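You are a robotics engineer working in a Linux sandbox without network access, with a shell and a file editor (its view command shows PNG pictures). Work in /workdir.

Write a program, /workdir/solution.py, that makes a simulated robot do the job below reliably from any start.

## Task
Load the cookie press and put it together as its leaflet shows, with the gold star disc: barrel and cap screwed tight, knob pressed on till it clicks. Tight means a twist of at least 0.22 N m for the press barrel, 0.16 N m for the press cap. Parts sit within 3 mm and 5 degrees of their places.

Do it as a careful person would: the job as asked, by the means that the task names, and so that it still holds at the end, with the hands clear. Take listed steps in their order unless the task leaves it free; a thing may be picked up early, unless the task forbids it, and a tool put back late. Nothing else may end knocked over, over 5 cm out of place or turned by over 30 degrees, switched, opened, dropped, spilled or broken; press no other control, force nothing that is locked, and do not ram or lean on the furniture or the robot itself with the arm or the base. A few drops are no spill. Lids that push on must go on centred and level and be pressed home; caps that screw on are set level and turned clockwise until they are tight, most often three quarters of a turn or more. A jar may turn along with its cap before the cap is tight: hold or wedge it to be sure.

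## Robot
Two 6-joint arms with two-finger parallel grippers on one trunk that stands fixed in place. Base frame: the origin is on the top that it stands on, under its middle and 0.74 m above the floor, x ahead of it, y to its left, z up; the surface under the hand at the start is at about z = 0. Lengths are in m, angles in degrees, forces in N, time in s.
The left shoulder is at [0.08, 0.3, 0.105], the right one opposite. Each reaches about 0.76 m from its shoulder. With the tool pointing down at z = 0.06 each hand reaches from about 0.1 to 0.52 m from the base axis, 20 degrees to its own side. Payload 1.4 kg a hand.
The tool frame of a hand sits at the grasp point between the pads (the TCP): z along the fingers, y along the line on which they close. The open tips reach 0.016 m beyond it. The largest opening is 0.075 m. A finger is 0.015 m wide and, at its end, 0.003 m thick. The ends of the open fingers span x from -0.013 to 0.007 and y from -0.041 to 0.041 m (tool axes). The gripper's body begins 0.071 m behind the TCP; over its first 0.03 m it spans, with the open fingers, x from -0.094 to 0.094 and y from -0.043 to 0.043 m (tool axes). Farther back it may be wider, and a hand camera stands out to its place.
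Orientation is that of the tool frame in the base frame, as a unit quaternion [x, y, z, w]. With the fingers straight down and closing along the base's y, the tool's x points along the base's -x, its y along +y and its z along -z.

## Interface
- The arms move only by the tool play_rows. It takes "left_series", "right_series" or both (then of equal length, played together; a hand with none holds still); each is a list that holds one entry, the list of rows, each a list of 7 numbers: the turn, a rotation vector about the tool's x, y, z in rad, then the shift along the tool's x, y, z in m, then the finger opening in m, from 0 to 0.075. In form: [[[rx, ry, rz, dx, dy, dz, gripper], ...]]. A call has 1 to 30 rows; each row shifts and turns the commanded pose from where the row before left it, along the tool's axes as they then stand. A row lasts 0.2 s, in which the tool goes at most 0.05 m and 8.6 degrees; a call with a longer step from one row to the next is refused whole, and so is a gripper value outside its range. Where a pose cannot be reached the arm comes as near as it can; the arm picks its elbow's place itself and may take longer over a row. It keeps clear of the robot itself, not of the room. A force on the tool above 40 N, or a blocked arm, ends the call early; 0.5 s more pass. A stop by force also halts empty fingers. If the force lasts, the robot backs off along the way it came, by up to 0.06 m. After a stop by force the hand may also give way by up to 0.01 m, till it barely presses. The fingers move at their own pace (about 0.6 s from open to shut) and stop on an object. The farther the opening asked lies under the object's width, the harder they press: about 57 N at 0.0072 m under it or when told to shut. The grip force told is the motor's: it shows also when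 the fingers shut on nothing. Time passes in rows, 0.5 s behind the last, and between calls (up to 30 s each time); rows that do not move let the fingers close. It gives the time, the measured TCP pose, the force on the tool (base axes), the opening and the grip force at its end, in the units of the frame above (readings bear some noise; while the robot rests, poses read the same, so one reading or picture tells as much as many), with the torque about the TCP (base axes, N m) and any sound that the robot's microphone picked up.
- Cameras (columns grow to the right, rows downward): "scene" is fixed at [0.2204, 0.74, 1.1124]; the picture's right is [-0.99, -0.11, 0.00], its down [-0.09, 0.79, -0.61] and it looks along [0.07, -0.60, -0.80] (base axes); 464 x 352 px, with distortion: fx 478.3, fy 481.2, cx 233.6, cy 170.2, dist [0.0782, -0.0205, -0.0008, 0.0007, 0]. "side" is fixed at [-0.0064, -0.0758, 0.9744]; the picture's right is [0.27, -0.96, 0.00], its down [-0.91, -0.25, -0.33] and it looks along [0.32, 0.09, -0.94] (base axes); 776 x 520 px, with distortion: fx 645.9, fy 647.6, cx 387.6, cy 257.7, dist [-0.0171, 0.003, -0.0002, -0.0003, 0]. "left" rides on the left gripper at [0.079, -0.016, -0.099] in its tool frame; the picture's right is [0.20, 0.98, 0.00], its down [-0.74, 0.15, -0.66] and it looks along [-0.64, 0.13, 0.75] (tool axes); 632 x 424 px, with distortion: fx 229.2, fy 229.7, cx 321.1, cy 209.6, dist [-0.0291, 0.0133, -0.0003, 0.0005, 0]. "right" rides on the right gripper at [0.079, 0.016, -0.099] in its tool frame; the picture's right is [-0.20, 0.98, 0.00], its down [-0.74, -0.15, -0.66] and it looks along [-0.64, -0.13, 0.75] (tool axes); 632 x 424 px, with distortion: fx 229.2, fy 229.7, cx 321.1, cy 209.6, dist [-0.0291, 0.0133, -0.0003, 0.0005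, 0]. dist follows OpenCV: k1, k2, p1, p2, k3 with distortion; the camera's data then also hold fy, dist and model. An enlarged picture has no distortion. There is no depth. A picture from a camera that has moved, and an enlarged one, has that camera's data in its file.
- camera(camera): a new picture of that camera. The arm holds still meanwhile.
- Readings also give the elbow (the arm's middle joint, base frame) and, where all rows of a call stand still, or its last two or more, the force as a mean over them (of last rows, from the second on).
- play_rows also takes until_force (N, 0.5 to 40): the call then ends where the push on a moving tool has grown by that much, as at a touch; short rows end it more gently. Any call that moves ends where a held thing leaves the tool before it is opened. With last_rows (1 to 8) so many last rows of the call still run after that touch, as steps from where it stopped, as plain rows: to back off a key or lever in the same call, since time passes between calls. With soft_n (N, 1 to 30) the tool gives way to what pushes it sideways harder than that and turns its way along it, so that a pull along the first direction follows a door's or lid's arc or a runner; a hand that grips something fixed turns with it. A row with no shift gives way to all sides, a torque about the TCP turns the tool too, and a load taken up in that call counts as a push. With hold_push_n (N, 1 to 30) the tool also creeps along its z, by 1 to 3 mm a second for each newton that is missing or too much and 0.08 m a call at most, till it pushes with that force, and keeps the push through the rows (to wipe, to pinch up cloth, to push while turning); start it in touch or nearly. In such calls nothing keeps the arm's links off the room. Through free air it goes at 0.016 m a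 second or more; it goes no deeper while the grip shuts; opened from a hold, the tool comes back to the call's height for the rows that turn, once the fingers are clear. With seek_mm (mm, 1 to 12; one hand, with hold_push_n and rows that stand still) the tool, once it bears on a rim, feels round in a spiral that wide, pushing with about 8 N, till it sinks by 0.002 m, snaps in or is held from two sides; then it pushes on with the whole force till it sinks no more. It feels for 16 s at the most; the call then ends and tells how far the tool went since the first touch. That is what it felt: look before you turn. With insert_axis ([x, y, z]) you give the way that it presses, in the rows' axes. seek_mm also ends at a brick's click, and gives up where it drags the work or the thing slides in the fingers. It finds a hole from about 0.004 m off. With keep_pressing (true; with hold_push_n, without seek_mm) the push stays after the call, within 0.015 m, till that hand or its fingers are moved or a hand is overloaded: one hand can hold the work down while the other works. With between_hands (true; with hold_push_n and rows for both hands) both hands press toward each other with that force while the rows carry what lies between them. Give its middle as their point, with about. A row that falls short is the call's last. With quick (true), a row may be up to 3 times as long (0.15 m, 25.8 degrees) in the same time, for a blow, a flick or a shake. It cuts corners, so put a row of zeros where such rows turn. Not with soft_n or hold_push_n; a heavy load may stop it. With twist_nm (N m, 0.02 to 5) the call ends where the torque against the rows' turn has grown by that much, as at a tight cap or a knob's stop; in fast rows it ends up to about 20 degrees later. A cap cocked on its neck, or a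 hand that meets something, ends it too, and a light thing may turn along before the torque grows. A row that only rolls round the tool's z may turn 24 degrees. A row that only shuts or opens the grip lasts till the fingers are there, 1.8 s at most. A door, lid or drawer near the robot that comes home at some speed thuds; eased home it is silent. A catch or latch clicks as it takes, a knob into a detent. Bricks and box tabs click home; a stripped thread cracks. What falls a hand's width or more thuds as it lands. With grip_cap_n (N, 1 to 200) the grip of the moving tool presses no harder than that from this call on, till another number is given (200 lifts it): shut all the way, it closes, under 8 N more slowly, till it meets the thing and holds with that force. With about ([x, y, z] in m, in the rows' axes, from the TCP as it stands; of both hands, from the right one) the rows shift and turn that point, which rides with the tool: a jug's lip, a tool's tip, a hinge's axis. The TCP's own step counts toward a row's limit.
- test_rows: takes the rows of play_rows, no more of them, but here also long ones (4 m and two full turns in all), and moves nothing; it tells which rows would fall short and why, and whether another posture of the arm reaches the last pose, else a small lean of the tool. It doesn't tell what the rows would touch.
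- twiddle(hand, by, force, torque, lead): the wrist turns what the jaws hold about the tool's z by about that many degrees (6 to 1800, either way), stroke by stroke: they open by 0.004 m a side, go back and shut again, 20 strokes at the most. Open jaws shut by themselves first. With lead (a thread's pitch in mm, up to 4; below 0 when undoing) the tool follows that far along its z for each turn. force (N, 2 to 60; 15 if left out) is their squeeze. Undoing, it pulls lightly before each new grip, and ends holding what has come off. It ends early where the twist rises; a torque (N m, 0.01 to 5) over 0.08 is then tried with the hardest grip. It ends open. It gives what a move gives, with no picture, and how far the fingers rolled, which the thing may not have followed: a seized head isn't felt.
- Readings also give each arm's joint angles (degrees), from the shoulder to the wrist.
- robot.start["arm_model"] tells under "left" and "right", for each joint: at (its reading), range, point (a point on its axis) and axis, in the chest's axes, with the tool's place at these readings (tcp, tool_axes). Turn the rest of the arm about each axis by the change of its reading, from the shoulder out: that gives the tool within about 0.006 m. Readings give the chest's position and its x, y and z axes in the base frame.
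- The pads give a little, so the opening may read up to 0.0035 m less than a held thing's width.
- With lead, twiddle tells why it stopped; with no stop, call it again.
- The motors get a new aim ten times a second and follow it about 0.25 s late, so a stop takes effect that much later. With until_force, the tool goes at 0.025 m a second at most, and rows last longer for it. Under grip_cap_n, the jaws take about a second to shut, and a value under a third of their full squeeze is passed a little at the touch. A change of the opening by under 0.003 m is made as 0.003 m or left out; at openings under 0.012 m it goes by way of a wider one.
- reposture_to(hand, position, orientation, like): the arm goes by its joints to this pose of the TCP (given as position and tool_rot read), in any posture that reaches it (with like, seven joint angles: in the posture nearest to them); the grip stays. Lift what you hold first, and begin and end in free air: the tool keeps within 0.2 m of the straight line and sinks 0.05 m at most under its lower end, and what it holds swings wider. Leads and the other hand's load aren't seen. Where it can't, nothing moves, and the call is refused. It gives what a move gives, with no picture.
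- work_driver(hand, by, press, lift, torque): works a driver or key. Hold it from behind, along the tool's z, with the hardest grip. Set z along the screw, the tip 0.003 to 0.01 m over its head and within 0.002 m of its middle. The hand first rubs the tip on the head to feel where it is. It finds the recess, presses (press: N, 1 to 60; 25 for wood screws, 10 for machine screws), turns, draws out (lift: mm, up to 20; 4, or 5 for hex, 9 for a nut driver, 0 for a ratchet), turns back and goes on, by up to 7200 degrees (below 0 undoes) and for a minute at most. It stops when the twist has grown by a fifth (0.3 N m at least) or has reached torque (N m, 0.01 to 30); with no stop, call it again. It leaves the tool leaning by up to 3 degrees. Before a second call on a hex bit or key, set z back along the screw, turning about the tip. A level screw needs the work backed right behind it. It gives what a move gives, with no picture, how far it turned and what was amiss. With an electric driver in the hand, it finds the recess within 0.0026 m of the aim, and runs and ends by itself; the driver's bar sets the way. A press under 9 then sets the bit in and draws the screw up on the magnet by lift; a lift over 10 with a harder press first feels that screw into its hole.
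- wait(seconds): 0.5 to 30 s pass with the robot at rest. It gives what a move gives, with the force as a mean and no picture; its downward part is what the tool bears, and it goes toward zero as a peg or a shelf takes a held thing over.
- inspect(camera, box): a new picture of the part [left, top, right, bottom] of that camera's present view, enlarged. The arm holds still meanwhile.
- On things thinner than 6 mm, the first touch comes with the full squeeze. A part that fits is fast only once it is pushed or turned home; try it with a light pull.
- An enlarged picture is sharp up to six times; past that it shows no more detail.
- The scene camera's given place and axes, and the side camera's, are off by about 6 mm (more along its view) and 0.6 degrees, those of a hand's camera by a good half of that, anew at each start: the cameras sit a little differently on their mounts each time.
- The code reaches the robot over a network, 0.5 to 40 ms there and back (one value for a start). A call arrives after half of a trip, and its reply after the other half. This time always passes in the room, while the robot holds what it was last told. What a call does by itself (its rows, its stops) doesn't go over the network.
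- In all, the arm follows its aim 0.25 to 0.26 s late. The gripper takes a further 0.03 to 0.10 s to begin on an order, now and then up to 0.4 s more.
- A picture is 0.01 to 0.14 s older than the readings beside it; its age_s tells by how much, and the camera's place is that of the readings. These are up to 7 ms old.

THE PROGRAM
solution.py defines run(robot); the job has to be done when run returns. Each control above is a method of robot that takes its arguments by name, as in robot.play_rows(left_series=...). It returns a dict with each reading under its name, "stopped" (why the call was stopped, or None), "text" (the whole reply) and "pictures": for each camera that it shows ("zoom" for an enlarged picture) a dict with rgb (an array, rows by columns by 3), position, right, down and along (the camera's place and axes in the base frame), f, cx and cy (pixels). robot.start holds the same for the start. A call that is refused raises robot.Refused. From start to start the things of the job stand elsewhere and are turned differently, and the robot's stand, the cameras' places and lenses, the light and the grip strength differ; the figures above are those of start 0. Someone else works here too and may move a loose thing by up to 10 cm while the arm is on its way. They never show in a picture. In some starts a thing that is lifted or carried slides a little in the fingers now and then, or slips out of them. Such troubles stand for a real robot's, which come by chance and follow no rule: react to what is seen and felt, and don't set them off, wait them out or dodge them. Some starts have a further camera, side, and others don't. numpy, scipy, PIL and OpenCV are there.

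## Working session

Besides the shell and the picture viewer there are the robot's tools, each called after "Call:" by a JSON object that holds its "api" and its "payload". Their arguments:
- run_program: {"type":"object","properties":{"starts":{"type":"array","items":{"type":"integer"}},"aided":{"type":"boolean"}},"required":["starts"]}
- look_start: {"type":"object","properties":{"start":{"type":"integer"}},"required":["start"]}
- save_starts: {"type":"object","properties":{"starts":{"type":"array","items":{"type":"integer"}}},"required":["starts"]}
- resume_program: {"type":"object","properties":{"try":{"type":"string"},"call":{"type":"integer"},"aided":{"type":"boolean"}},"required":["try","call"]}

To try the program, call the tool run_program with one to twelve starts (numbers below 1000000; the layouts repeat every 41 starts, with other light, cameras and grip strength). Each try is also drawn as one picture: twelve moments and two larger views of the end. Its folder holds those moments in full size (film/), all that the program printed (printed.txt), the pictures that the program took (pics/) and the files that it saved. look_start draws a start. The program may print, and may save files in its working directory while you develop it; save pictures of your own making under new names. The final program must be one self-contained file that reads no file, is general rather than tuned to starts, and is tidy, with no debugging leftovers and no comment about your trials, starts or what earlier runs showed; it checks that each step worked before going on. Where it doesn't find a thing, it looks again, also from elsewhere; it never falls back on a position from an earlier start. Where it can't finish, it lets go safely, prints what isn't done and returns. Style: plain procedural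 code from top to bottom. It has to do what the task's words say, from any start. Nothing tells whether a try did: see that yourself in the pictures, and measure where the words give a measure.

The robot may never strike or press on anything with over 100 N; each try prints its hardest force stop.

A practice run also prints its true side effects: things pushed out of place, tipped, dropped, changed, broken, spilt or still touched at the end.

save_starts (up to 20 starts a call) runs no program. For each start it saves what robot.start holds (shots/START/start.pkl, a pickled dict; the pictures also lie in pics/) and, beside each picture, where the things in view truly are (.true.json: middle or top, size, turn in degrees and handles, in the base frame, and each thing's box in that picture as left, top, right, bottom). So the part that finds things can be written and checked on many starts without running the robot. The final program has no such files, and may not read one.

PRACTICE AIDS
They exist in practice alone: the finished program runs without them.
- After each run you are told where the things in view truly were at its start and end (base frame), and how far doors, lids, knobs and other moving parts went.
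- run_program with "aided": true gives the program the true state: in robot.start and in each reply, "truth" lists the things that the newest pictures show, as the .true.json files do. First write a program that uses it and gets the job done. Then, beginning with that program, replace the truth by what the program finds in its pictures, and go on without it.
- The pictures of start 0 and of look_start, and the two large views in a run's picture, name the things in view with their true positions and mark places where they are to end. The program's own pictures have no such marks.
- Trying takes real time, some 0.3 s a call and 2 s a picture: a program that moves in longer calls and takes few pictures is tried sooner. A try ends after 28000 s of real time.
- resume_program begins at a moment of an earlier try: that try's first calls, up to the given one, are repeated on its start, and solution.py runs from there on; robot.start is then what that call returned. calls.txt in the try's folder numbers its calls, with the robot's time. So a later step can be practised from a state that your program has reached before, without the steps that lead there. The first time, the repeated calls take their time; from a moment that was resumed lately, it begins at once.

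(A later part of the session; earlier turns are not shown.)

```bash
cd /workdir && ls src && wc -l src/*.py && cat src/a_arm.py
```

```text
a_arm.py
b_sight.py
c_find.py
d_plan.py
e_act.py
f_build.py
g_knob.py
h_run.py
x_dev.py
y_run.py
  277 src/a_arm.py
  313 src/b_sight.py
  303 src/c_find.py
  227 src/d_plan.py
  292 src/e_act.py
  295 src/f_build.py
  108 src/g_knob.py
  105 src/h_run.py
   44 src/x_dev.py
    5 src/y_run.py
 1969 total
"""Load the cookie press and put it together.

Lengths are in mm and angles in degrees; a pose is a 4x4 matrix. A part's pose has its origin in
the middle of the face that ends up lowest, and its z along the part's axis.
"""
from functools import lru_cache
from itertools import product

import cv2
import numpy as np
from numpy.linalg import inv, norm
from scipy.optimize import least_squares
from scipy.sparse.csgraph import dijkstra
from scipy.spatial.distance import cdist
from scipy.spatial.transform import Rotation

X, Y, Z = np.eye(3)
HANDS = ("right", "left")
SIDE = {"right": -1, "left": 1}

job = {}      # the robot, its last reply, the leaflet, and what has been seen and fitted so far
arms = {}     # for each hand: joints, finger gap, arm error, camera mount and what it holds
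places = {}   # the last known pose of each loose part


class Trouble(Exception):
    """A step did not work out."""


def attempt(step, *arguments):
    """Run a step; whether it went without trouble."""
    try:
        step(*arguments)
    except (Trouble, job["robot"].Refused) as trouble:
        print("trouble:", trouble)
        return False
    return True


# ---------------------------------------------------------------- geometry

def unit(v):
    return v / (norm(v, axis=-1, keepdims=True) + 1e-12)


def sin(degrees):
    return np.sin(np.radians(degrees))


def cos(degrees):
    return np.cos(np.radians(degrees))


def atan(y, x):
    return np.degrees(np.arctan2(y, x))


def angle_between(a, b):
    return atan(norm(np.cross(a, b), axis=-1), np.sum(a * b, axis=-1))


def shift(offset):
    offset = np.asarray(offset, float)
    pose = np.tile(np.eye(4), offset.shape[:-1] + (1, 1))
    pose[..., :3, 3] = offset
    return pose


def spin(axis, degrees=1.0):
    """The turn about an axis; without an angle, the axis is a rotation vector."""
    vector = np.asarray(axis, float) * np.radians(degrees)[..., None]
    pose = shift(0 * vector)
    turns = Rotation.from_rotvec(vector.reshape(-1, 3)).as_matrix()
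    pose[..., :3, :3] = turns.reshape(vector.shape + (3,))
    return pose


def turn_of(pose):
    return Rotation.from_matrix(pose[..., :3, :3]).as_rotvec(degrees=True)


def swing(a, b):
    """The shortest turn that takes direction a to direction b."""
    return spin(unit(np.cross(a, b) + 1e-9 * X), angle_between(a, b))


def apply(pose, points):
    return points @ np.swapaxes(pose[..., :3, :3], -1, -2) + pose[..., None, :3, 3]


def origin(pose, height=0.0):
    return pose[..., :3, 3] + height * pose[..., :3, 2]


def axis_of(pose):
    return pose[..., :3, 2]


# ---------------------------------------------------------------- the arms

UPPER_ARM, FOREARM, FOREARM_BEND, WRIST_LINK = 264.0, 252.3, 13.76, 74.0
TOOL = np.array([44.0, 0.0, 166.3])
LOWEST = np.array([-148.0, -88.0, 2.0, -88.0, -88.0, -118.0])
HIGHEST = np.array([148.0, 118.0, 175.0, 88.0, 88.0, 118.0])
STIFFNESS = np.radians([80.0, 80.0, 80.0, 10.0, 10.0, 10.0])  # N m for each degree
# An arm's error: six joint offsets, the lean of its base about x and y, and a shift.
USUAL_ERROR = np.array([0.0, 0.45, 0.4, 0.0, 0.0, 0.0, 0.0, -1.0, 0.0, 0.0, 3.0])
ERROR_SPREAD = np.array([0.5, 0.4, 0.5, 3.0, 1.5, 1.5, 0.2, 0.3, 3.0, 3.0, 3.0])
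MOUNT = {"left": shift([79.0, -16.0, -99.0]) @ spin([-34.37, -27.95, 74.70]),
         "right": shift([79.0, 16.0, -99.0]) @ spin([-29.50, -36.26, 96.80])}


def base_of(hand):
    return np.array([60.0, 300.0 * SIDE[hand], 105.0])


def links(hand, joints):
    """The poses of upper arm, forearm, wrist link and tool, as the joints read."""
    q = np.moveaxis(np.asarray(joints, float), -1, 0)
    upper = shift(base_of(hand)) @ spin(Z, q[0]) @ shift(20 * X) @ spin(Y, q[1])
    fore = upper @ shift(UPPER_ARM * Z) @ spin(Y, q[2] - FOREARM_BEND)
    wrist = fore @ shift(FOREARM * Z) @ spin(Y, q[3] + FOREARM_BEND)
    tool = wrist @ shift(WRIST_LINK * Z) @ spin(X, q[4]) @ spin(Z, q[5]) @ shift(TOOL)
    return upper, fore, wrist, tool


def solve_joints(hand, tool):
    """The joints at which the tool reads this pose; NaN out of reach."""
    centre = origin(tool @ shift(-TOOL)) - base_of(hand)
    yaw = atan(centre[..., 1], centre[..., 0])
    along = axis_of(spin(Z, -yaw) @ tool)
    pitch = atan(along[..., 0], along[..., 2]) % 360
    side = -atan(along[..., 1], np.hypot(along[..., 0], along[..., 2]))
    rest = spin(X, -side) @ spin(Y, -pitch) @ spin(Z, -yaw) @ tool
    out = norm(centre[..., :2], axis=-1) - 20 - WRIST_LINK * sin(pitch)
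    up = centre[..., 2] - WRIST_LINK * cos(pitch)
    fold = (out ** 2 + up ** 2 - UPPER_ARM ** 2 - FOREARM ** 2) / (2 * UPPER_ARM * FOREARM)
    bend = np.degrees(np.arccos(np.where(abs(fold) < 1, fold, np.nan)))
    shoulder = atan(out, up) - atan(FOREARM * sin(bend), UPPER_ARM + FOREARM * fold)
    elbow = bend + FOREARM_BEND
    roll = atan(rest[..., 1, 0], rest[..., 0, 0])
    return np.stack([yaw, shoulder, elbow, pitch - shoulder - elbow, side, roll], axis=-1)


def joint_room(joints):
    """How far the nearest joint is from its limit."""
    return np.nan_to_num(np.minimum(joints - LOWEST, HIGHEST - joints), nan=-99).min(axis=-1)


def joint_error(joints, error):
    """The joints' offsets, and the sag of the wrist under the gripper's weight."""
    sag = np.zeros(np.shape(joints))
    sag[..., 3] = 0.95 * sin(joints[..., 1:4].sum(axis=-1))
    sag[..., 4] = -0.84 * sin(joints[..., 4])
    return error[:6] + sag


def base_error(hand, error):
    """The arm is zeroed in its rest pose, so there only the error's shift remains."""
    rest = shift([400.0, 300.0 * SIDE[hand], 120.0]) @ spin(Y, 180)
    joints = solve_joints(hand, rest)
    lean = spin([error[6], error[7], 0.0])
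    reached = lean @ links(hand, joints + joint_error(joints, error))[3]
    return shift(origin(rest) - origin(reached) + error[8:]) @ lean


def true_links(hand, joints, error=None):
    error = arms[hand]["error"] if error is None else error
    base = base_error(hand, error)
    return [base @ link for link in links(hand, joints + joint_error(joints, error))]


def tool_pose(hand):
    """Where the tool truly is."""
    return true_links(hand, arms[hand]["joints"])[3]


def joints_for(hand, tool):
    """The joint readings at which the tool truly has this pose."""
    error = arms[hand]["error"]
    joints = solve_joints(hand, inv(base_error(hand, error)) @ tool)
    return joints - joint_error(joints - error[:6], error)


def take_readings(reply):
    job["reply"] = reply
    for hand in HANDS:
        tool = shift(1000 * np.array(reply[hand + "_position"]))
        tool[:3, :3] = Rotation.from_quat(reply[hand + "_tool_rot"]).as_matrix()
        angles = posture(hand, np.delete(reply[hand + "_joint angles"], 2) - np.array([0, 0, 0, 0, 90, 0]))
        arms[hand]["joints"] = (angles + solve_joints(hand, tool)) / 2
        arms[hand]["gap"] = 1000 * reply[hand + "_finger_gap"]
    return reply


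def play(hand, postures, **options):
    """One row to each posture. After a stop, or short of a row, the robot goes on from where it is."""
    poses = links(hand, [arms[hand]["command"], *postures])[3]
    moves = inv(poses[:-1]) @ poses[1:]
    rows = np.c_[np.radians(turn_of(moves)), origin(moves) / 1000, [arms[hand]["opening"] / 1000] * len(moves)]
    reply = take_readings(job["robot"].play_rows(**{hand + "_series": [rows.round(9).tolist()]}, **options))
    stopped = reply["stopped"] or "out of reach" in reply["text"] and "out of reach"
    arms[hand]["command"] = postures[-1]
    for side in HANDS:
        if stopped and (side == hand or side + " hand" in stopped):
            arms[side]["command"] = arms[side]["joints"]
    return stopped


def drive(hand, path, step):
    """Lead the command through these postures, evenly in joint space; what stopped it, if anything."""
    postures = []
    for start, end in zip([arms[hand]["command"], *path], path):
        count = 1
        while True:
            line = np.linspace(start, end, count + 1)
            poses = links(hand, line)[3]
            moves = inv(poses[:-1]) @ poses[1:]
            excess = max(norm(origin(moves), axis=1).max() / step, norm(turn_of(moves), axis=1).max() / 8)
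            if excess <= 1:
                break
            count = max(count + 1, int(count * excess))
        postures += list(line[1:])
    for first in range(0, len(postures), 30):
        some = postures[first:first + 30]
        stopped = play(hand, some)
        if stopped and "left the tool" in stopped:  # squashed dough sets this off too; a look will tell
            return drive(hand, postures[first + norm(some - arms[hand]["joints"], axis=1).argmin():], step)
        if stopped:
            return stopped
    return None


def set_fingers(hand, opening, force=200):
    arms[hand]["opening"] = float(np.clip(opening, 0, 75))
    play(hand, [arms[hand]["command"]], grip_cap_n=force)
    play(hand, [arms[hand]["command"]] * 2)


def levers(hand, joints, point):
    """Each joint's torque for a unit force (N) and a unit torque (N m) at a point of the tool."""
    tool = true_links(hand, joints)[3]
    nudges = true_links(hand, joints + 0.01 * np.eye(6))[3] @ inv(tool)
    return np.c_[(apply(nudges, point[None])[:, 0] - point) / 1000, np.radians(turn_of(nudges))] / np.radians(0.01)


def pushing(hand, joints, point, force):
    """The command that makes the soft joints push with this force while they stand at these angles."""
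    return joints + levers(hand, joints, point)[:, :3] @ force / STIFFNESS


def load_at(hand, point):
    """The force and torque that the tool exerts, from how far the joints trail their command."""
    joints = arms[hand]["joints"]
    likely = np.array([4.0, 4.0, 20.0, 0.15, 0.15, 1.0])
    slopes = levers(hand, joints, point) * likely / STIFFNESS[:, None]
    trail = arms[hand]["command"] - joints
    return likely * np.linalg.solve(slopes.T @ slopes + 0.1 * np.eye(6), slopes.T @ trail)


def strain(hand):
    """By how many degrees the joints trail their command; friction alone makes up to one."""
    return abs(arms[hand]["command"] - arms[hand]["joints"]).max()


def zero_strain(hand):
    """In free air, what the joints trail by beyond friction is load or drift of the command."""
    trail = arms[hand]["command"] - arms[hand]["joints"]
    arms[hand]["command"] = arms[hand]["joints"] + np.clip(trail, -0.4, 0.4)


def relax(hand):
    """Take any push off the joints, so that the hand doesn't spring on when it lets go."""
    for limit in (0.7, 0.9, 1.3, 1.8):
        if strain(hand) < limit:
            break
        drive(hand, [arms[hand]["joints"]], 8)
```

```bash
cd /workdir && cat src/e_act.py
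```

```text
# ---------------------------------------------------------------- picking up and putting down

# For each part: the heights at which it may be gripped, its width there, and the squeeze in N.
GRIPS = {
    "gold disc": ((8.5, 10), 45.6, 20),
    "barrel": ((92, 80, 68), 47.3, 60),
    "brown dough": ((20, 22, 15), 39, 20),
    "cream dough": ((20, 22, 15), 39, 20),
    "pink dough": ((20, 22, 15), 39, 20),
    "plunger": ((58, 48, 32), 11, 30),
    "cap": ((12, 14, 4), 56.9, 60),
    "collar": ((12, 14), 26, 20),
    "knob": ((20, 22, 24, 17), 38, 50),
}
SOFT = ("brown dough", "cream dough", "pink dough")  # these are squashed by 4 mm and no more
EITHER_WAY_UP = (*SOFT, "gold disc", "collar")
PAD = 8.0          # from the tool's origin to the middle of the pads
NARROWER = 8.0     # in a tight place the fingers open this much less
STAND_OFF = 45.0   # how far back the hand stands to look before and after it grips
ROLLS = np.arange(0.0, 360.0, 10.0)
# With a positive lean the camera sees past the held part's side, down to where it is to go.
FITTING_LEANS = np.array([10, 17, 24, 31, 38, 45])
ALL_LEANS = np.r_[-66, -59, -52, -45, -38, -30, -20, -10, 0, FITTING_LEANS, 52, 60, 68]
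SIDEWAYS_LEANS = np.outer([-1, 1], [75, 90, 105, 120, 128, 134, 139, 144, 150]).ravel()


def opening_for(name):
    return min(75.0, GRIPS[name][1] + 18)


def grasp_poses(height, leans, cant=0):
    """The tool in a part's frame, with the pads at this height and leaning about their line."""
    return shift(height * Z) @ spin(X, cant) @ spin(Y, 180.0 - leans) @ shift(-PAD * Z)


def posture_costs(hand, stages, gap, overlap=0):
    """What it costs to pass through these tool poses, listed stage by stage; infinite if it can't."""
    joints = joints_for(hand, np.array(stages))
    slack = np.minimum(joint_room(joints), np.nan_to_num(joints[..., 2]) - 30).min(axis=0)
    costs = np.full(slack.shape, np.inf)
    usable = slack > 4
    if usable.any():
        joints = joints[:, usable]
        room = room_around(hand, joints, gap).min(axis=0)
        awkward = ((joints[0] - [0, 20, 90, 55, 0, 0]) / [120, 70, 90, 110, 70, 130]) ** 2
        costs[usable] = np.where(room.min(axis=-1) > -overlap, np.exp(-room / 6).sum(axis=-1) / 2
                                 + 8 / slack[usable] + awkward.sum(axis=-1), np.inf)
    return costs


def plan_grasp(name, goal_stages, goal_costs, leans, overlap=0):
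    """The best hand, pose and grasp for taking a part to one of these goals, or None.
    In a tight place the hand may use up some of its spare room, and take the knob at a slant."""
    poses = [above_table(name, places[name])]
    if name in EITHER_WAY_UP:
        poses.append(poses[0] @ shift(LENGTH[name] * Z) @ spin(X, 180))
        poses = [pose for pose in poses if axis_of(pose)[2] > -0.5]
    poses = np.concatenate([pose @ spin(Z, ROLLS) for pose in poses])
    cants = (0, -14, 14) if overlap and name == "knob" else (0,)
    best, plan = np.inf, None
    for hand, (rank, height), cant in product(job["free"], enumerate(GRIPS[name][0]), cants):
        grasps = grasp_poses(height, leans, cant)
        tools = poses @ grasps[:, None]
        stages = [tools, tools @ shift(-STAND_OFF * Z), shift(STAND_OFF * Z) @ tools]
        picks = posture_costs(hand, stages, opening_for(name) - NARROWER * (overlap > 0), overlap)
        picks += 6 * tools[..., 2, 1] ** 2 + job["failures"] * job["random"].uniform(0, 1.5, picks.shape)
        possible = np.isfinite(picks).any(axis=1)
        if possible.any():
            grasps, picks = grasps[possible], picks[possible]
            stages = [goals @ grasps[:, None] for goals in goal_stages]
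            puts = posture_costs(hand, [*stages, stages[0] @ shift(-STAND_OFF * Z)], opening_for(name))
            puts += goal_costs + 6 * stages[0][..., 2, 1] ** 2
            costs = picks.min(axis=1) + puts.min(axis=1) + rank
            costs += ((leans[possible].clip(-70, 70) - 22) / 40) ** 2
            k = costs.argmin()
            if costs[k] < best:
                best, plan = costs[k], (hand, poses[picks[k].argmin()], grasps[k])
    print("  plan", name, plan and (plan[0], joints_for(plan[0], plan[1] @ plan[2]).round().tolist(), round(atan(plan[2][0, 2], -plan[2][2, 2])), round(origin(plan[2], PAD)[2])), round(best, 1), overlap)  # DEV
    return plan


def nearest_like(pose, reference):
    """The same pose of a round part, rolled about its axis to be as near the reference as can be."""
    return shift(origin(pose)) @ swing(axis_of(reference), axis_of(pose)) @ shift(-origin(reference)) @ reference


def search(name):
    """Find a part again: from where the busy hand is, then from the views over the table."""
    last = origin(places.get(name, tool_pose(job["busy"]))) * [1, 1, 0]
    views = [(hand, posture(hand, view)) for hand in job["free"] for view in VIEWS]
    eyes = [true_links(hand, joints)[3] @ MOUNT[hand] @ spin(X, 20) for hand, joints in views]
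    order = np.argsort([angle_between(axis_of(eye), last - origin(eye)) + norm(last - origin(eye)) / 8
                        for eye in eyes])
    best, best_rating = None, 0.0
    for hand, joints in [(job["busy"], None)] + [views[k] for k in order]:
        if joints is not None:
            if clearance(hand, joints, arms[hand]["gap"]) < 15:
                continue
            travel(hand, joints)
        for pose, rating in detect(without_leaflet(overview(hand)), name):
            if rating > best_rating and is_resting(name, pose) and not is_taken(name, pose):
                best, best_rating = pose, rating
        if best_rating > 0.62:
            break
    if best is None:
        raise Trouble(f"the {name} is nowhere to be seen")
    places[name] = above_table(name, best)
    print("  found", name, origin(best), axis_of(best), round(best_rating, 2))  # DEV


def fits_gap(hand, name):
    return abs(arms[hand]["gap"] + 1.5 - GRIPS[name][1]) < 4.5


def look_at_held(hand, spread):
    """Measure how the part sits in the fingers; it is trouble if it no longer does."""
    name, grasp = arms[hand]["held"]
    tool, width = tool_pose(hand), GRIPS[name][1]
    if fits_gap(hand, name):
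        picture = close_up(hand, origin(tool @ grasp, LENGTH[name] / 2), np.hypot(RADIUS[name], LENGTH[name] / 2) + 10)
        if name in SOFT:
            picture["eye"] = tool @ np.diag([1, width / (arms[hand]["gap"] + 0.7), 1, 1]) @ inv(tool) @ picture["eye"]
        for distance, angle in (spread, (5, 12)):
            pose, rating = fit_shape(picture, alone(name), tool @ grasp, (distance, angle))
            if rating < 0.55 or norm(origin(inv(tool) @ pose) - origin(grasp)) > 1: print("  held", name, round(rating, 2), origin(inv(tool) @ pose), axis_of(inv(tool) @ pose), "was", origin(grasp), "gap %.1f" % arms[hand]["gap"])  # DEV
            if rating > 0.5:
                arms[hand]["held"] = name, nearest_like(inv(tool) @ pose, grasp)
                return held_pose(hand)
    raise Trouble(f"the {name} is not in the fingers")


def held_pose(hand):
    return tool_pose(hand) @ arms[hand]["held"][1]


def grip(hand, name):
    set_fingers(hand, GRIPS[name][1] - 4 if name in SOFT else 0, GRIPS[name][2])
    if not fits_gap(hand, name):
        raise Trouble(f"the fingers have not closed on the {name}")
    arms[hand]["held"] = name, inv(tool_pose(hand)) @ places.pop(name)


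def take(name, hand, pose, grasp):
    """Grip a part as planned; False if it is no longer where the plan had it."""
    travel(hand, joints_for(hand, pose @ grasp @ shift(-STAND_OFF * Z)))
    is_tight = clearance(hand, joints_for(hand, pose @ grasp), opening_for(name)) < -0.2
    set_fingers(hand, opening_for(name) - NARROWER * is_tight)
    for spread, distance in (((4, 6), 24), ((2, 3), 0)):
        seen, rating = look_closely(hand, alone(name), pose, spread)
        print("  see", name, round(rating, 2), origin(seen) - origin(pose), round(angle_between(axis_of(seen), axis_of(pose)), 1))  # DEV
        if rating < 0.48:
            draw_back(hand, 25)
            search(name)
            return False
        places[name] = seen = nearest_like(seen, pose)
        if norm(origin(seen) - origin(pose)) > 12 or angle_between(axis_of(seen), axis_of(pose)) > 12:
            return False
        pose = seen
        slide(hand, pose @ grasp @ shift(-distance * Z), 1.0 + distance / 24, 6)
    grip(hand, name)
    return True


def lift(hand):
    slide(hand, shift(STAND_OFF * Z) @ tool_pose(hand), 5)
    look_at_held(hand, (2, 5))


def draw_back(hand, distance=STAND_OFF):
    """Move the hand back along its fingers, by this much or as far as the arm reaches."""
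    goals = tool_pose(hand) @ shift(-np.linspace(distance, 0, 6)[:, None] * Z)
    slide(hand, goals[np.argmax(joint_room(joints_for(hand, goals)) > -1)], 5)
    zero_strain(hand)


def release(hand):
    name = arms[hand]["held"][0]
    heights, width, force = GRIPS[name]
    relax(hand)
    places[name], arms[hand]["held"] = held_pose(hand), None
    set_fingers(hand, width + 3, force)
    set_fingers(hand, opening_for(name))
    if name in SOFT and arms[hand]["gap"] < width + 4:  # the tips have caught inside the barrel
        set_fingers(hand, width - 4, force)
        slide(hand, shift(6 * Z) @ tool_pose(hand), 2)
        set_fingers(hand, opening_for(name))


def lower(hand, start, depth):
    """Go gently straight down from a pose, by this much or till it bears; how far it got."""
    depths = np.linspace(0, depth, int(depth / 2) + 2)[1:]
    lead = 0.6 * (arms[hand]["command"] - arms[hand]["joints"])  # the share that isn't friction
    for first in range(0, len(depths), 3):
        some = depths[first:first + 3]
        stopped = drive(hand, joints_for(hand, shift(-some[:, None] * Z) @ start) + lead, 3)
        if stopped:
            raise Trouble(f"the {hand} hand was stopped on its way down: {stopped}")
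        reached = origin(start)[2] - origin(tool_pose(hand))[2]
        if some[-1] - reached > 6:
            break
    print("  lower %.1f" % depth, origin(tool_pose(hand)) - origin(start), load_at(hand, origin(start)))  # DEV
    return reached


def free_spots(name, near):
    """For each hand, a few places on the bare table with room about them; what it costs to use them."""
    spots = np.array([(x, y, 5.0) for x in range(160, 480, 20) for y in range(-420, 440, 20)])
    room = room_at(spots) - RADIUS[name]
    way = norm((spots - near)[:, :2], axis=1)
    costs = 6 * np.exp(-room / 25) + way / 300 + 3 * (way < 60) + job["random"].uniform(0, 0.3, len(spots))
    costs += 6 * np.exp(-(norm(spots - origin(places["foot"]), axis=1) / 110) ** 2)
    costs[(room < 12) | (spots[:, 0] < 260) & (abs(abs(spots[:, 1]) - 300) < 120)] = np.inf
    reach = {hand: ((norm(spots - base_of(hand), axis=1) - 320) / 120) ** 2 for hand in HANDS}
    if name == "knob":  # the right hand fits it, while the left arm is at the press
        costs += np.maximum(spots[:, 1] - origin(places["foot"])[1], 0) / 50
        reach["left"] = np.maximum(reach["left"], reach["right"])
    chosen = {}
    for count, hand in enumerate(job["free"], 1):
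        own = costs + reach[hand]
        for k in np.argsort(own):
            if len(chosen) < 5 * count and all(norm(spots[k] - spots[other]) > 60 for other in chosen):
                chosen[k] = own[k]
    return spots[list(chosen)] * [1, 1, 0], np.array(list(chosen.values()))


def table_goals(name, pose, upright):
    """Poses for a part on free spots, upright or lying so that it can be stood up next; their costs."""
    spots, costs = free_spots(name, origin(pose))
    tilts = (0,) if upright else (-92, 92)
    if name == "knob":  # it rights itself from a slant, and can lie on its stem or on its rim
        tilts = (0, -18, 18) if upright else (-64, 64, -101, 101)
    turns = np.concatenate([spin(Z, ROLLS[::2 if tilt else 1]) @ spin(Y, tilt) for tilt in tilts])
    turns = turns @ shift(-LENGTH[name] / 2 * Z)
    goals = shift(spots)[:, None] @ shift(-lowest_point(name, turns)[:, None] * Z) @ turns
    costs = costs[:, None] - 10 * axis_of(turns)[:, 2]
    if not upright:
        grasps = spin(Z, [0, 180]) @ grasp_poses(GRIPS[name][0][0], np.array([-59, 59]))[:, None]
        tools = goals @ grasps.reshape(-1, 1, 1, 4, 4)
        costs = costs + np.min([posture_costs(hand, [tools, tools @ shift(-STAND_OFF * Z)], opening_for(name))
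                                for hand in job["free"]], axis=(0, 1)).clip(0, 20)
    return goals.reshape(-1, 4, 4), costs.ravel()


def carry(hand, stages, costs):
    """Bring the held part to the first stage of the best of these goals; the index of that goal."""
    name, grasp = arms[hand]["held"]
    tools = [poses @ inv(grasp) for poses in stages]
    arms[hand]["held"] = None
    costs = costs + posture_costs(hand, [*tools, tools[1] @ shift(-STAND_OFF * Z)], opening_for(name), 4)
    arms[hand]["held"] = name, grasp
    best = np.argmin(costs + 6 * tools[1][:, 2, 1] ** 2)
    if np.isinf(costs[best]):
        raise Trouble(f"the {hand} hand has no way to set the {name} down")
    travel(hand, joints_for(hand, tools[0][best]))
    return best


def put_down(hand):
    """Set the held part down on a free spot of the table, and see where it has come to rest."""
    name = arms[hand]["held"][0]
    goals, costs = map(np.concatenate, zip(*(table_goals(name, held_pose(hand), upright) for upright in (True, False))))
    goal = goals[carry(hand, [shift(STAND_OFF * Z) @ goals, shift(2 * Z) @ goals], costs)]
    look_at_held(hand, (2, 4))
    start = shift(6 * Z) @ goal @ inv(arms[hand]["held"][1])
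    slide(hand, start, 2, 8)
    lower(hand, start, 12)
    release(hand)
    draw_back(hand)
    places[name], rating = look_closely(hand, alone(name), places[name], (4, 10))
    print("  stood", name, round(rating, 2), origin(places[name]), axis_of(places[name]))  # DEV
    if rating < (0.48 if name == "barrel" else 0.55):
        search(name)


def plan_move(name):
    """A grasp that takes a part to a free spot: upright or, where none can do that, on its side."""
    for overlap in (0, 1, 4, 8, 12):
        for upright, leans in ((True, ALL_LEANS), (False, SIDEWAYS_LEANS)):
            goals, costs = table_goals(name, places[name], upright)
            plan = plan_grasp(name, [shift(2 * Z) @ goals, shift(STAND_OFF * Z) @ goals], costs, leans, overlap)
            if plan:
                return plan
    raise Trouble(f"no hand can take the {name}")


def stand_up(name):
    hand, pose, grasp = plan_move(name)
    if take(name, hand, pose, grasp):
        lift(hand)
        put_down(hand)
```

```bash
cd /workdir && cat src/f_build.py
```

```text
# ---------------------------------------------------------------- building the press

LIFT = 19.0  # the plunger is held this far off the dough while the knob is pressed on
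FOOT, MOUTH, CAP, COLLAR, ROD = ("foot", 0), ("mouth", 117), ("cap", 119), ("collar", 135), ("rod", 148)
# The leaflet's steps: the height of each part's seat, the height at which it first meets the
# press, and the pieces of the press that it is aimed by.
STEPS = {
    "gold disc": (20, 34, (FOOT,)),
    "barrel": (24, 34, (FOOT,)),
    "brown dough": (24, 129, (MOUTH,)),
    "cream dough": (48, 129, (MOUTH,)),
    "pink dough": (72, 129, (MOUTH,)),
    "plunger": (96, 129, (MOUTH,)),
    "cap": (119, 179, (MOUTH, ROD)),
    "collar": (135, 179, (CAP, ROD)),
    "knob": (168, 179 + LIFT, (CAP, COLLAR, ("rod", 148 + LIFT))),
}
DROPPED_IN = ("gold disc", *SOFT)        # the fingers can't follow these into the bore
TWISTS = {"barrel": 0.22, "cap": 0.16}   # N m
THREAD = 6.0                             # a screwed part first rests this far above its seat
KNOB_DRIFT = 0.9                         # the knob comes down this far beyond where it is aimed


def set_press(pose):
    for name, height in job["stack"].items():
        places[name] = shift(origin(pose) + height * Z)


def picture_of_press(hand, shape, spread):
    low, high, radius = extent(shape)
    size = np.hypot(radius, (high - low) / 2) + 2 * spread + 4
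    picture = close_up(hand, origin(places["foot"], (low + high) / 2), size)
    if picture is None:
        raise Trouble("the press is out of view")
    if arms[hand]["held"]:
        rings = [(r * cos(turn), r * sin(turn), z)
                 for r, z, edge in SECTIONS[arms[hand]["held"][0]] for turn in range(0, 360, 20)]
        cover(picture, apply(held_pose(hand), np.array(rings)))
    return picture


def fit_rod(picture, shape, press):
    """The press's pose as its rod has it, which may stand a little aside or, if held up, too low."""
    press, is_held_up = facing(press, picture["eye"])[0], shape[-1] != ROD
    offsets = np.array([(0, y, z) for y in np.arange(-4, 4.1, 0.25)
                        for z in np.arange(-7 if is_held_up else -1, 1.1, 0.5)])
    poses = press @ shift(offsets)
    ratings = rate_poses(picture, shape, poses, max(picture["focal"] / 300, 1.2), 1.0, shape[-1:])
    best = poses[np.argmax(ratings - ((offsets / [1, 25, 40]) ** 2).sum(axis=1))]
    return polish(picture, shape[-1:], best, best, (0.5, 0.2), (2, 1.2))[0]


def look_at_press(hand, shape, spread, least=0.38):
    """Measure the pose of the press from some pieces of it; a rod among them has the last word."""
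    picture, high = picture_of_press(hand, shape, spread), extent(shape)[1]
    body = tuple(piece for piece in shape if piece[0] != "rod")
    press, rating = fit_shape(picture, body, places["foot"], (spread, 0.7))
    print("  press", shape[0][0], round(rating, 2), origin(press), np.degrees(axis_of(press)[:2]))  # DEV
    if rating < least:
        raise Trouble("the press is not where it was")
    set_press(shift(origin(press, high) - high * Z))
    return press if body == shape else fit_rod(picture, shape, press)


def aim(hand, name, level, tolerance, spread, beyond=0.0):
    """Bring the held part over the axis of the press, or so far beyond it as the camera sees it."""
    shape = STEPS[name][2]
    top = extent(shape)[1]
    for _ in range(6):
        held = look_at_held(hand, (1, 1.5))
        press = look_at_press(hand, shape, spread, 0.3 if name == "barrel" else 0.38)
        axis = unit(axis_of(press) + Z)
        away = unit((origin(held) - origin(eye_pose(hand))) * [1, 1, 0])
        target = origin(press, top) + (level - top) * axis + beyond * away
        error, tilt = target - origin(held), angle_between(axis_of(held), axis)
        print("  aim", level, error, round(tilt, 2))  # DEV
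        goal = shift(target) @ swing(axis_of(held), axis) @ shift(-origin(held)) @ tool_pose(hand)
        if norm(error[:2]) < tolerance and abs(error[2]) < 2 * tolerance and tilt < tolerance:
            break
        slide(hand, goal, 0.8 * tolerance)
        spread = 1.5
    return goal


def stages_for(name):
    """The poses that a part passes through over the press, for each way round that it may be."""
    seat, mouth = STEPS[name][:2]
    lowest = mouth + 3 if name in DROPPED_IN else seat + (LIFT if name == "knob" else 2)
    goals = shift(origin(places["foot"], lowest)) @ spin(Z, ROLLS)
    turned = [goals @ spin(Z, -80)] if name in TWISTS else []
    return [shift((mouth + 22 - lowest) * Z) @ goals, goals, *turned]


def plan_fitting(name):
    """A grasp with which a part can go straight onto the press, or None."""
    if name not in places:
        search(name)
    upward = axis_of(places[name])[2]
    if (abs(upward) if name in EITHER_WAY_UP else upward) < 0.75:
        return None
    hovers, goals, *turned = stages_for(name)
    return plan_grasp(name, [goals, hovers, *turned], 0, FITTING_LEANS)


def take_for_fitting(name):
    """Grip a part so that it can be fitted, standing it up first if need be; the hand."""
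    for _ in range(7):
        plan = plan_fitting(name)
        if plan is None:
            stand_up(name)
        elif take(name, *plan):
            return plan[0]
    raise Trouble(f"the {name} could not be picked up")


def finger_reach(hand):
    """The height, on the held part's axis, of the lowest corner of the fingers."""
    tips = np.array([(x, 0, 16) for x in (-7, 7)])
    return apply(inv(arms[hand]["held"][1]), tips)[:, 2].min()


def feel_for_pin(hand, level):
    """Rub the knob round on the pin's top, ever harder sideways; whether the tool sinks to this level."""
    joints, point = arms[hand]["joints"], origin(held_pose(hand))
    for first in range(0, 1440, 180):
        turns = first + np.arange(0, 180, 30)
        forces = [(1 + turn / 500) * np.array([cos(turn), sin(turn), 0]) - 3.5 * Z for turn in turns]
        stopped = drive(hand, [pushing(hand, joints, point, force) for force in forces], 6)
        print("  feel", first, origin(held_pose(hand)) - point)  # DEV
        if stopped or origin(tool_pose(hand))[2] < level or norm((origin(held_pose(hand)) - point)[:2]) > 8:
            break
    relax(hand)
    return origin(tool_pose(hand))[2] < level + 1 and norm((origin(held_pose(hand)) - point)[:2]) < 7.5


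def set_on(name):
    """Fetch a part and lower it into or onto the press; the hand, which still holds it."""
    seat, mouth, shape = STEPS[name]
    hand = take_for_fitting(name)
    lift(hand)
    carry(hand, stages_for(name)[:2], 0)
    aim(hand, name, mouth + 14, 2.0, 4)
    for beyond in np.array([0.0, 0.0, -1.3, 1.3, -2.6, 2.6]) - KNOB_DRIFT * (name == "knob"):
        level = mouth + 3 + max(-finger_reach(hand), 0)
        start = aim(hand, name, level, 1.2 if name in DROPPED_IN else 0.9, 1.5, beyond)
        if name in DROPPED_IN:
            way, further = level - mouth - (3.5 if name in SOFT else 1.5) + finger_reach(hand), 0
        else:
            way, further = level - seat - THREAD * (name in TWISTS) - LIFT * (name == "knob"), 4
        is_in = lower(hand, start, way + further) > way - 5
        if name == "barrel":
            held = look_at_held(hand, (1, 1.5))
            is_in = origin(inv(look_at_press(hand, shape, 1.0, 0)) @ held)[2] < mouth - 2
        if name == "knob" and not is_in:
            is_in = feel_for_pin(hand, origin(start)[2] - way + 5)
        if is_in:
            return hand
        slide(hand, shift((origin(start) - origin(tool_pose(hand)) + 3) * Z) @ tool_pose(hand), 3)
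    raise Trouble(f"the {name} won't go in")


def shows_hole(picture, press):
    """Whether the dark hole in the foot shows, which the disc would cover."""
    ring = apply(press, np.array([(13 * cos(turn), 13 * sin(turn), 24) for turn in range(0, 360, 10)]))
    reddish, bluish, level = np.median(arms[picture["hand"]]["wood"], axis=0)
    red = np.median(pixel_values(colour_logs(picture)[0], project(picture, ring), 0))
    print("  hole %.2f" % (red - level - reddish))  # DEV
    return red < level + reddish - 0.7


def height_over_seat(hand, name):
    """How far a part stands above its seat on the press; infinite if it isn't seen there."""
    part = ((name, STEPS[name][0]),)
    rest = tuple(piece for piece in job["stack"].items() if piece[0] != name)
    picture = picture_of_press(hand, rest + part, 2)
    press = fit_shape(picture, rest + part, places["foot"], (3, 0.7))[0]
    highest = 5 if name == "gold disc" else 8  # any higher, the foot's rim would pass for the disc's
    offsets = np.array([(0, y, z) for y in np.arange(-2, 2.1, 0.5) for z in np.arange(-8, highest + 0.1, 0.5)])
    poses, width = press @ shift(offsets), max(picture["focal"] / 300, 1.2)
    below, above = (rate_poses(picture, rest + part, poses, width, 1.5, pieces) for pieces in (rest, part))
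    print("  height", name, origin(press), "rest %.2f %.2f" % (below.max(), np.median(below)), offsets[below.argmax()][1:], "part %.2f %.2f" % (above.max(), np.median(above)), offsets[above.argmax()][1:])  # DEV
    if above.max() < 0.45 or name == "gold disc" and shows_hole(picture, press):
        return np.inf
    return (offsets[above.argmax()] - offsets[below.argmax()])[2]


def is_seated(hand, name):
    """Whether a part that has left the fingers is in its place; else note if it lies askew on top."""
    seat, mouth = STEPS[name][:2]
    places.pop(name, None)
    if -4.5 < height_over_seat(hand, name) < 4.5 + THREAD * (name in TWISTS):
        return True
    top = min(mouth, 179)
    guesses = places["foot"] @ shift(np.linspace(max(seat + 8, top - 40), top, 5)[:, None] * Z)
    picture = close_up(hand, origin(guesses[2], LENGTH[name] / 2), LENGTH[name] / 2 + 55)
    if picture:
        pose, rating = fit_shape(picture, alone(name), guesses, (6, 15))
        print("  askew", name, round(rating, 2), origin(pose), axis_of(pose), has_paint(picture, name, pose))  # DEV
        if rating > 0.62 and has_paint(picture, name, pose) > 0.3 and origin(pose)[2] > seat + 6:
            places[name] = pose
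    return False


def add_to_press(name):
    job["stack"][name] = STEPS[name][0]
    set_press(places["foot"])


def fit_loose(name):
    """Set a part in. If it isn't seen in its seat, it may have ended up elsewhere."""
    hand = set_on(name)
    release(hand)
    draw_back(hand)
    if not is_seated(hand, name) and (name in places or attempt(search, name)):
        raise Trouble(f"the {name} is not in its seat")
    add_to_press(name)


# ---------------------------------------------------------------- screwing

def arc(hand, tool, centre, way, push):
    """Commands that carry the tool round an upright axis, pushing down, as far as there is room."""
    turns = spin(Z, way * np.arange(0.0, 131, 5))
    path = joints_for(hand, shift(centre) @ turns @ shift(-centre) @ tool)
    least = np.clip(joint_room(path[0]) - 0.5, -1, 3)
    path = path[np.cumprod(joint_room(path) > least) > 0]
    if len(path) == 0:
        raise Trouble(f"the {hand} arm has no room to turn")
    body = len(UPPER_BALLS) + len(FORE_BALLS) + len(WRIST_BALLS) + len(PALM_BALLS) + 1
    room = room_around(hand, path, 75)[:, :body].min(axis=1)
    commands = np.array([pushing(hand, joints, centre, -push * Z) for joints in path])
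    usable = (joint_room(commands) > least) & (room > min(room[0] - 1, 0))
    return commands[:max(np.cumprod(usable).sum(), 1)]


def turn_stroke(hand, push, enough):
    """Turn the held part clockwise till the arm's reach ends, the twist is enough or the foot
    starts to wander; the twist reached. The push keeps the foot from turning along."""
    centre = origin(tool_pose(hand), PAD)
    path = arc(hand, tool_pose(hand), centre, -1, push)
    twists = [0.0]
    while len(path):
        count = 4 if twists[-1] < 0.12 else 2
        stopped = drive(hand, path[:count], 6)
        if stopped == "out of reach":
            break
        if stopped:
            raise Trouble(f"the turn was stopped: {stopped}")
        path, pads = path[count:], origin(tool_pose(hand), PAD)
        twists.append((job["reply"][hand + "_wrist_torque"][2] - load_at(hand, pads)[5] - 0.05) / 2)
        if min(twists[-2:]) > enough or twists[-1] > enough + 0.15 or norm((pads - centre)[:2]) > 9:
            break
    print("  stroke", push, len(path), np.array(twists[1:]), origin(tool_pose(hand), PAD) - centre)  # DEV
    return max(min(twists[-2:]), twists[-1] - 0.15)


def regrip(hand, name, grasp):
    """Swing the open hand back round a part on the press and grip it anew."""
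    top = origin(places[name], LENGTH[name])
    upright = nearest_like(shift(top - LENGTH[name] * Z), tool_pose(hand) @ inv(grasp))
    back = arc(hand, upright @ grasp, top, 1, 0)
    drive(hand, back[:max(len(back) - 1, 1)], 10)
    zero_strain(hand)
    pose, rating = look_closely(hand, alone(name), upright, (2, 2))
    print("  regrip", round(rating, 2), origin(pose))  # DEV
    if rating < 0.45:
        raise Trouble(f"the {name} is not where it was let go")
    bottom = origin(pose, LENGTH[name]) - LENGTH[name] * Z
    set_press(shift([*bottom[:2], origin(places["foot"])[2]]))
    places[name] = nearest_like(shift(bottom), tool_pose(hand) @ inv(grasp))
    slide(hand, places[name] @ grasp, 1)
    grip(hand, name)
    relax(hand)


def fit_screwed(name):
    """Set a part on, unless it is on already, and turn it stroke by stroke till it is tight."""
    hand = take_for_fitting(name) if name in job["stack"] else set_on(name)
    job["stack"][name] = STEPS[name][0]
    grasp, push, enough = inv(arms[hand]["held"][1]), 18, TWISTS[name] + 0.14
    for stroke in range(14):
        twist = turn_stroke(hand, push, enough)
        release(hand)
        set_fingers(hand, 75)
        if twist > TWISTS[name] + 0.04 or stroke > 5:
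            set_press(shift([*origin(places[name], LENGTH[name])[:2], origin(places["foot"])[2]]))
            if height_over_seat(hand, name) < 2.6:
                if twist > enough or push >= 26 and twist > TWISTS[name] + 0.04:
                    draw_back(hand)
                    return
                push = min(push + 4, 30)
        regrip(hand, name, grasp)
    raise Trouble(f"the {name} does not get tight")
```

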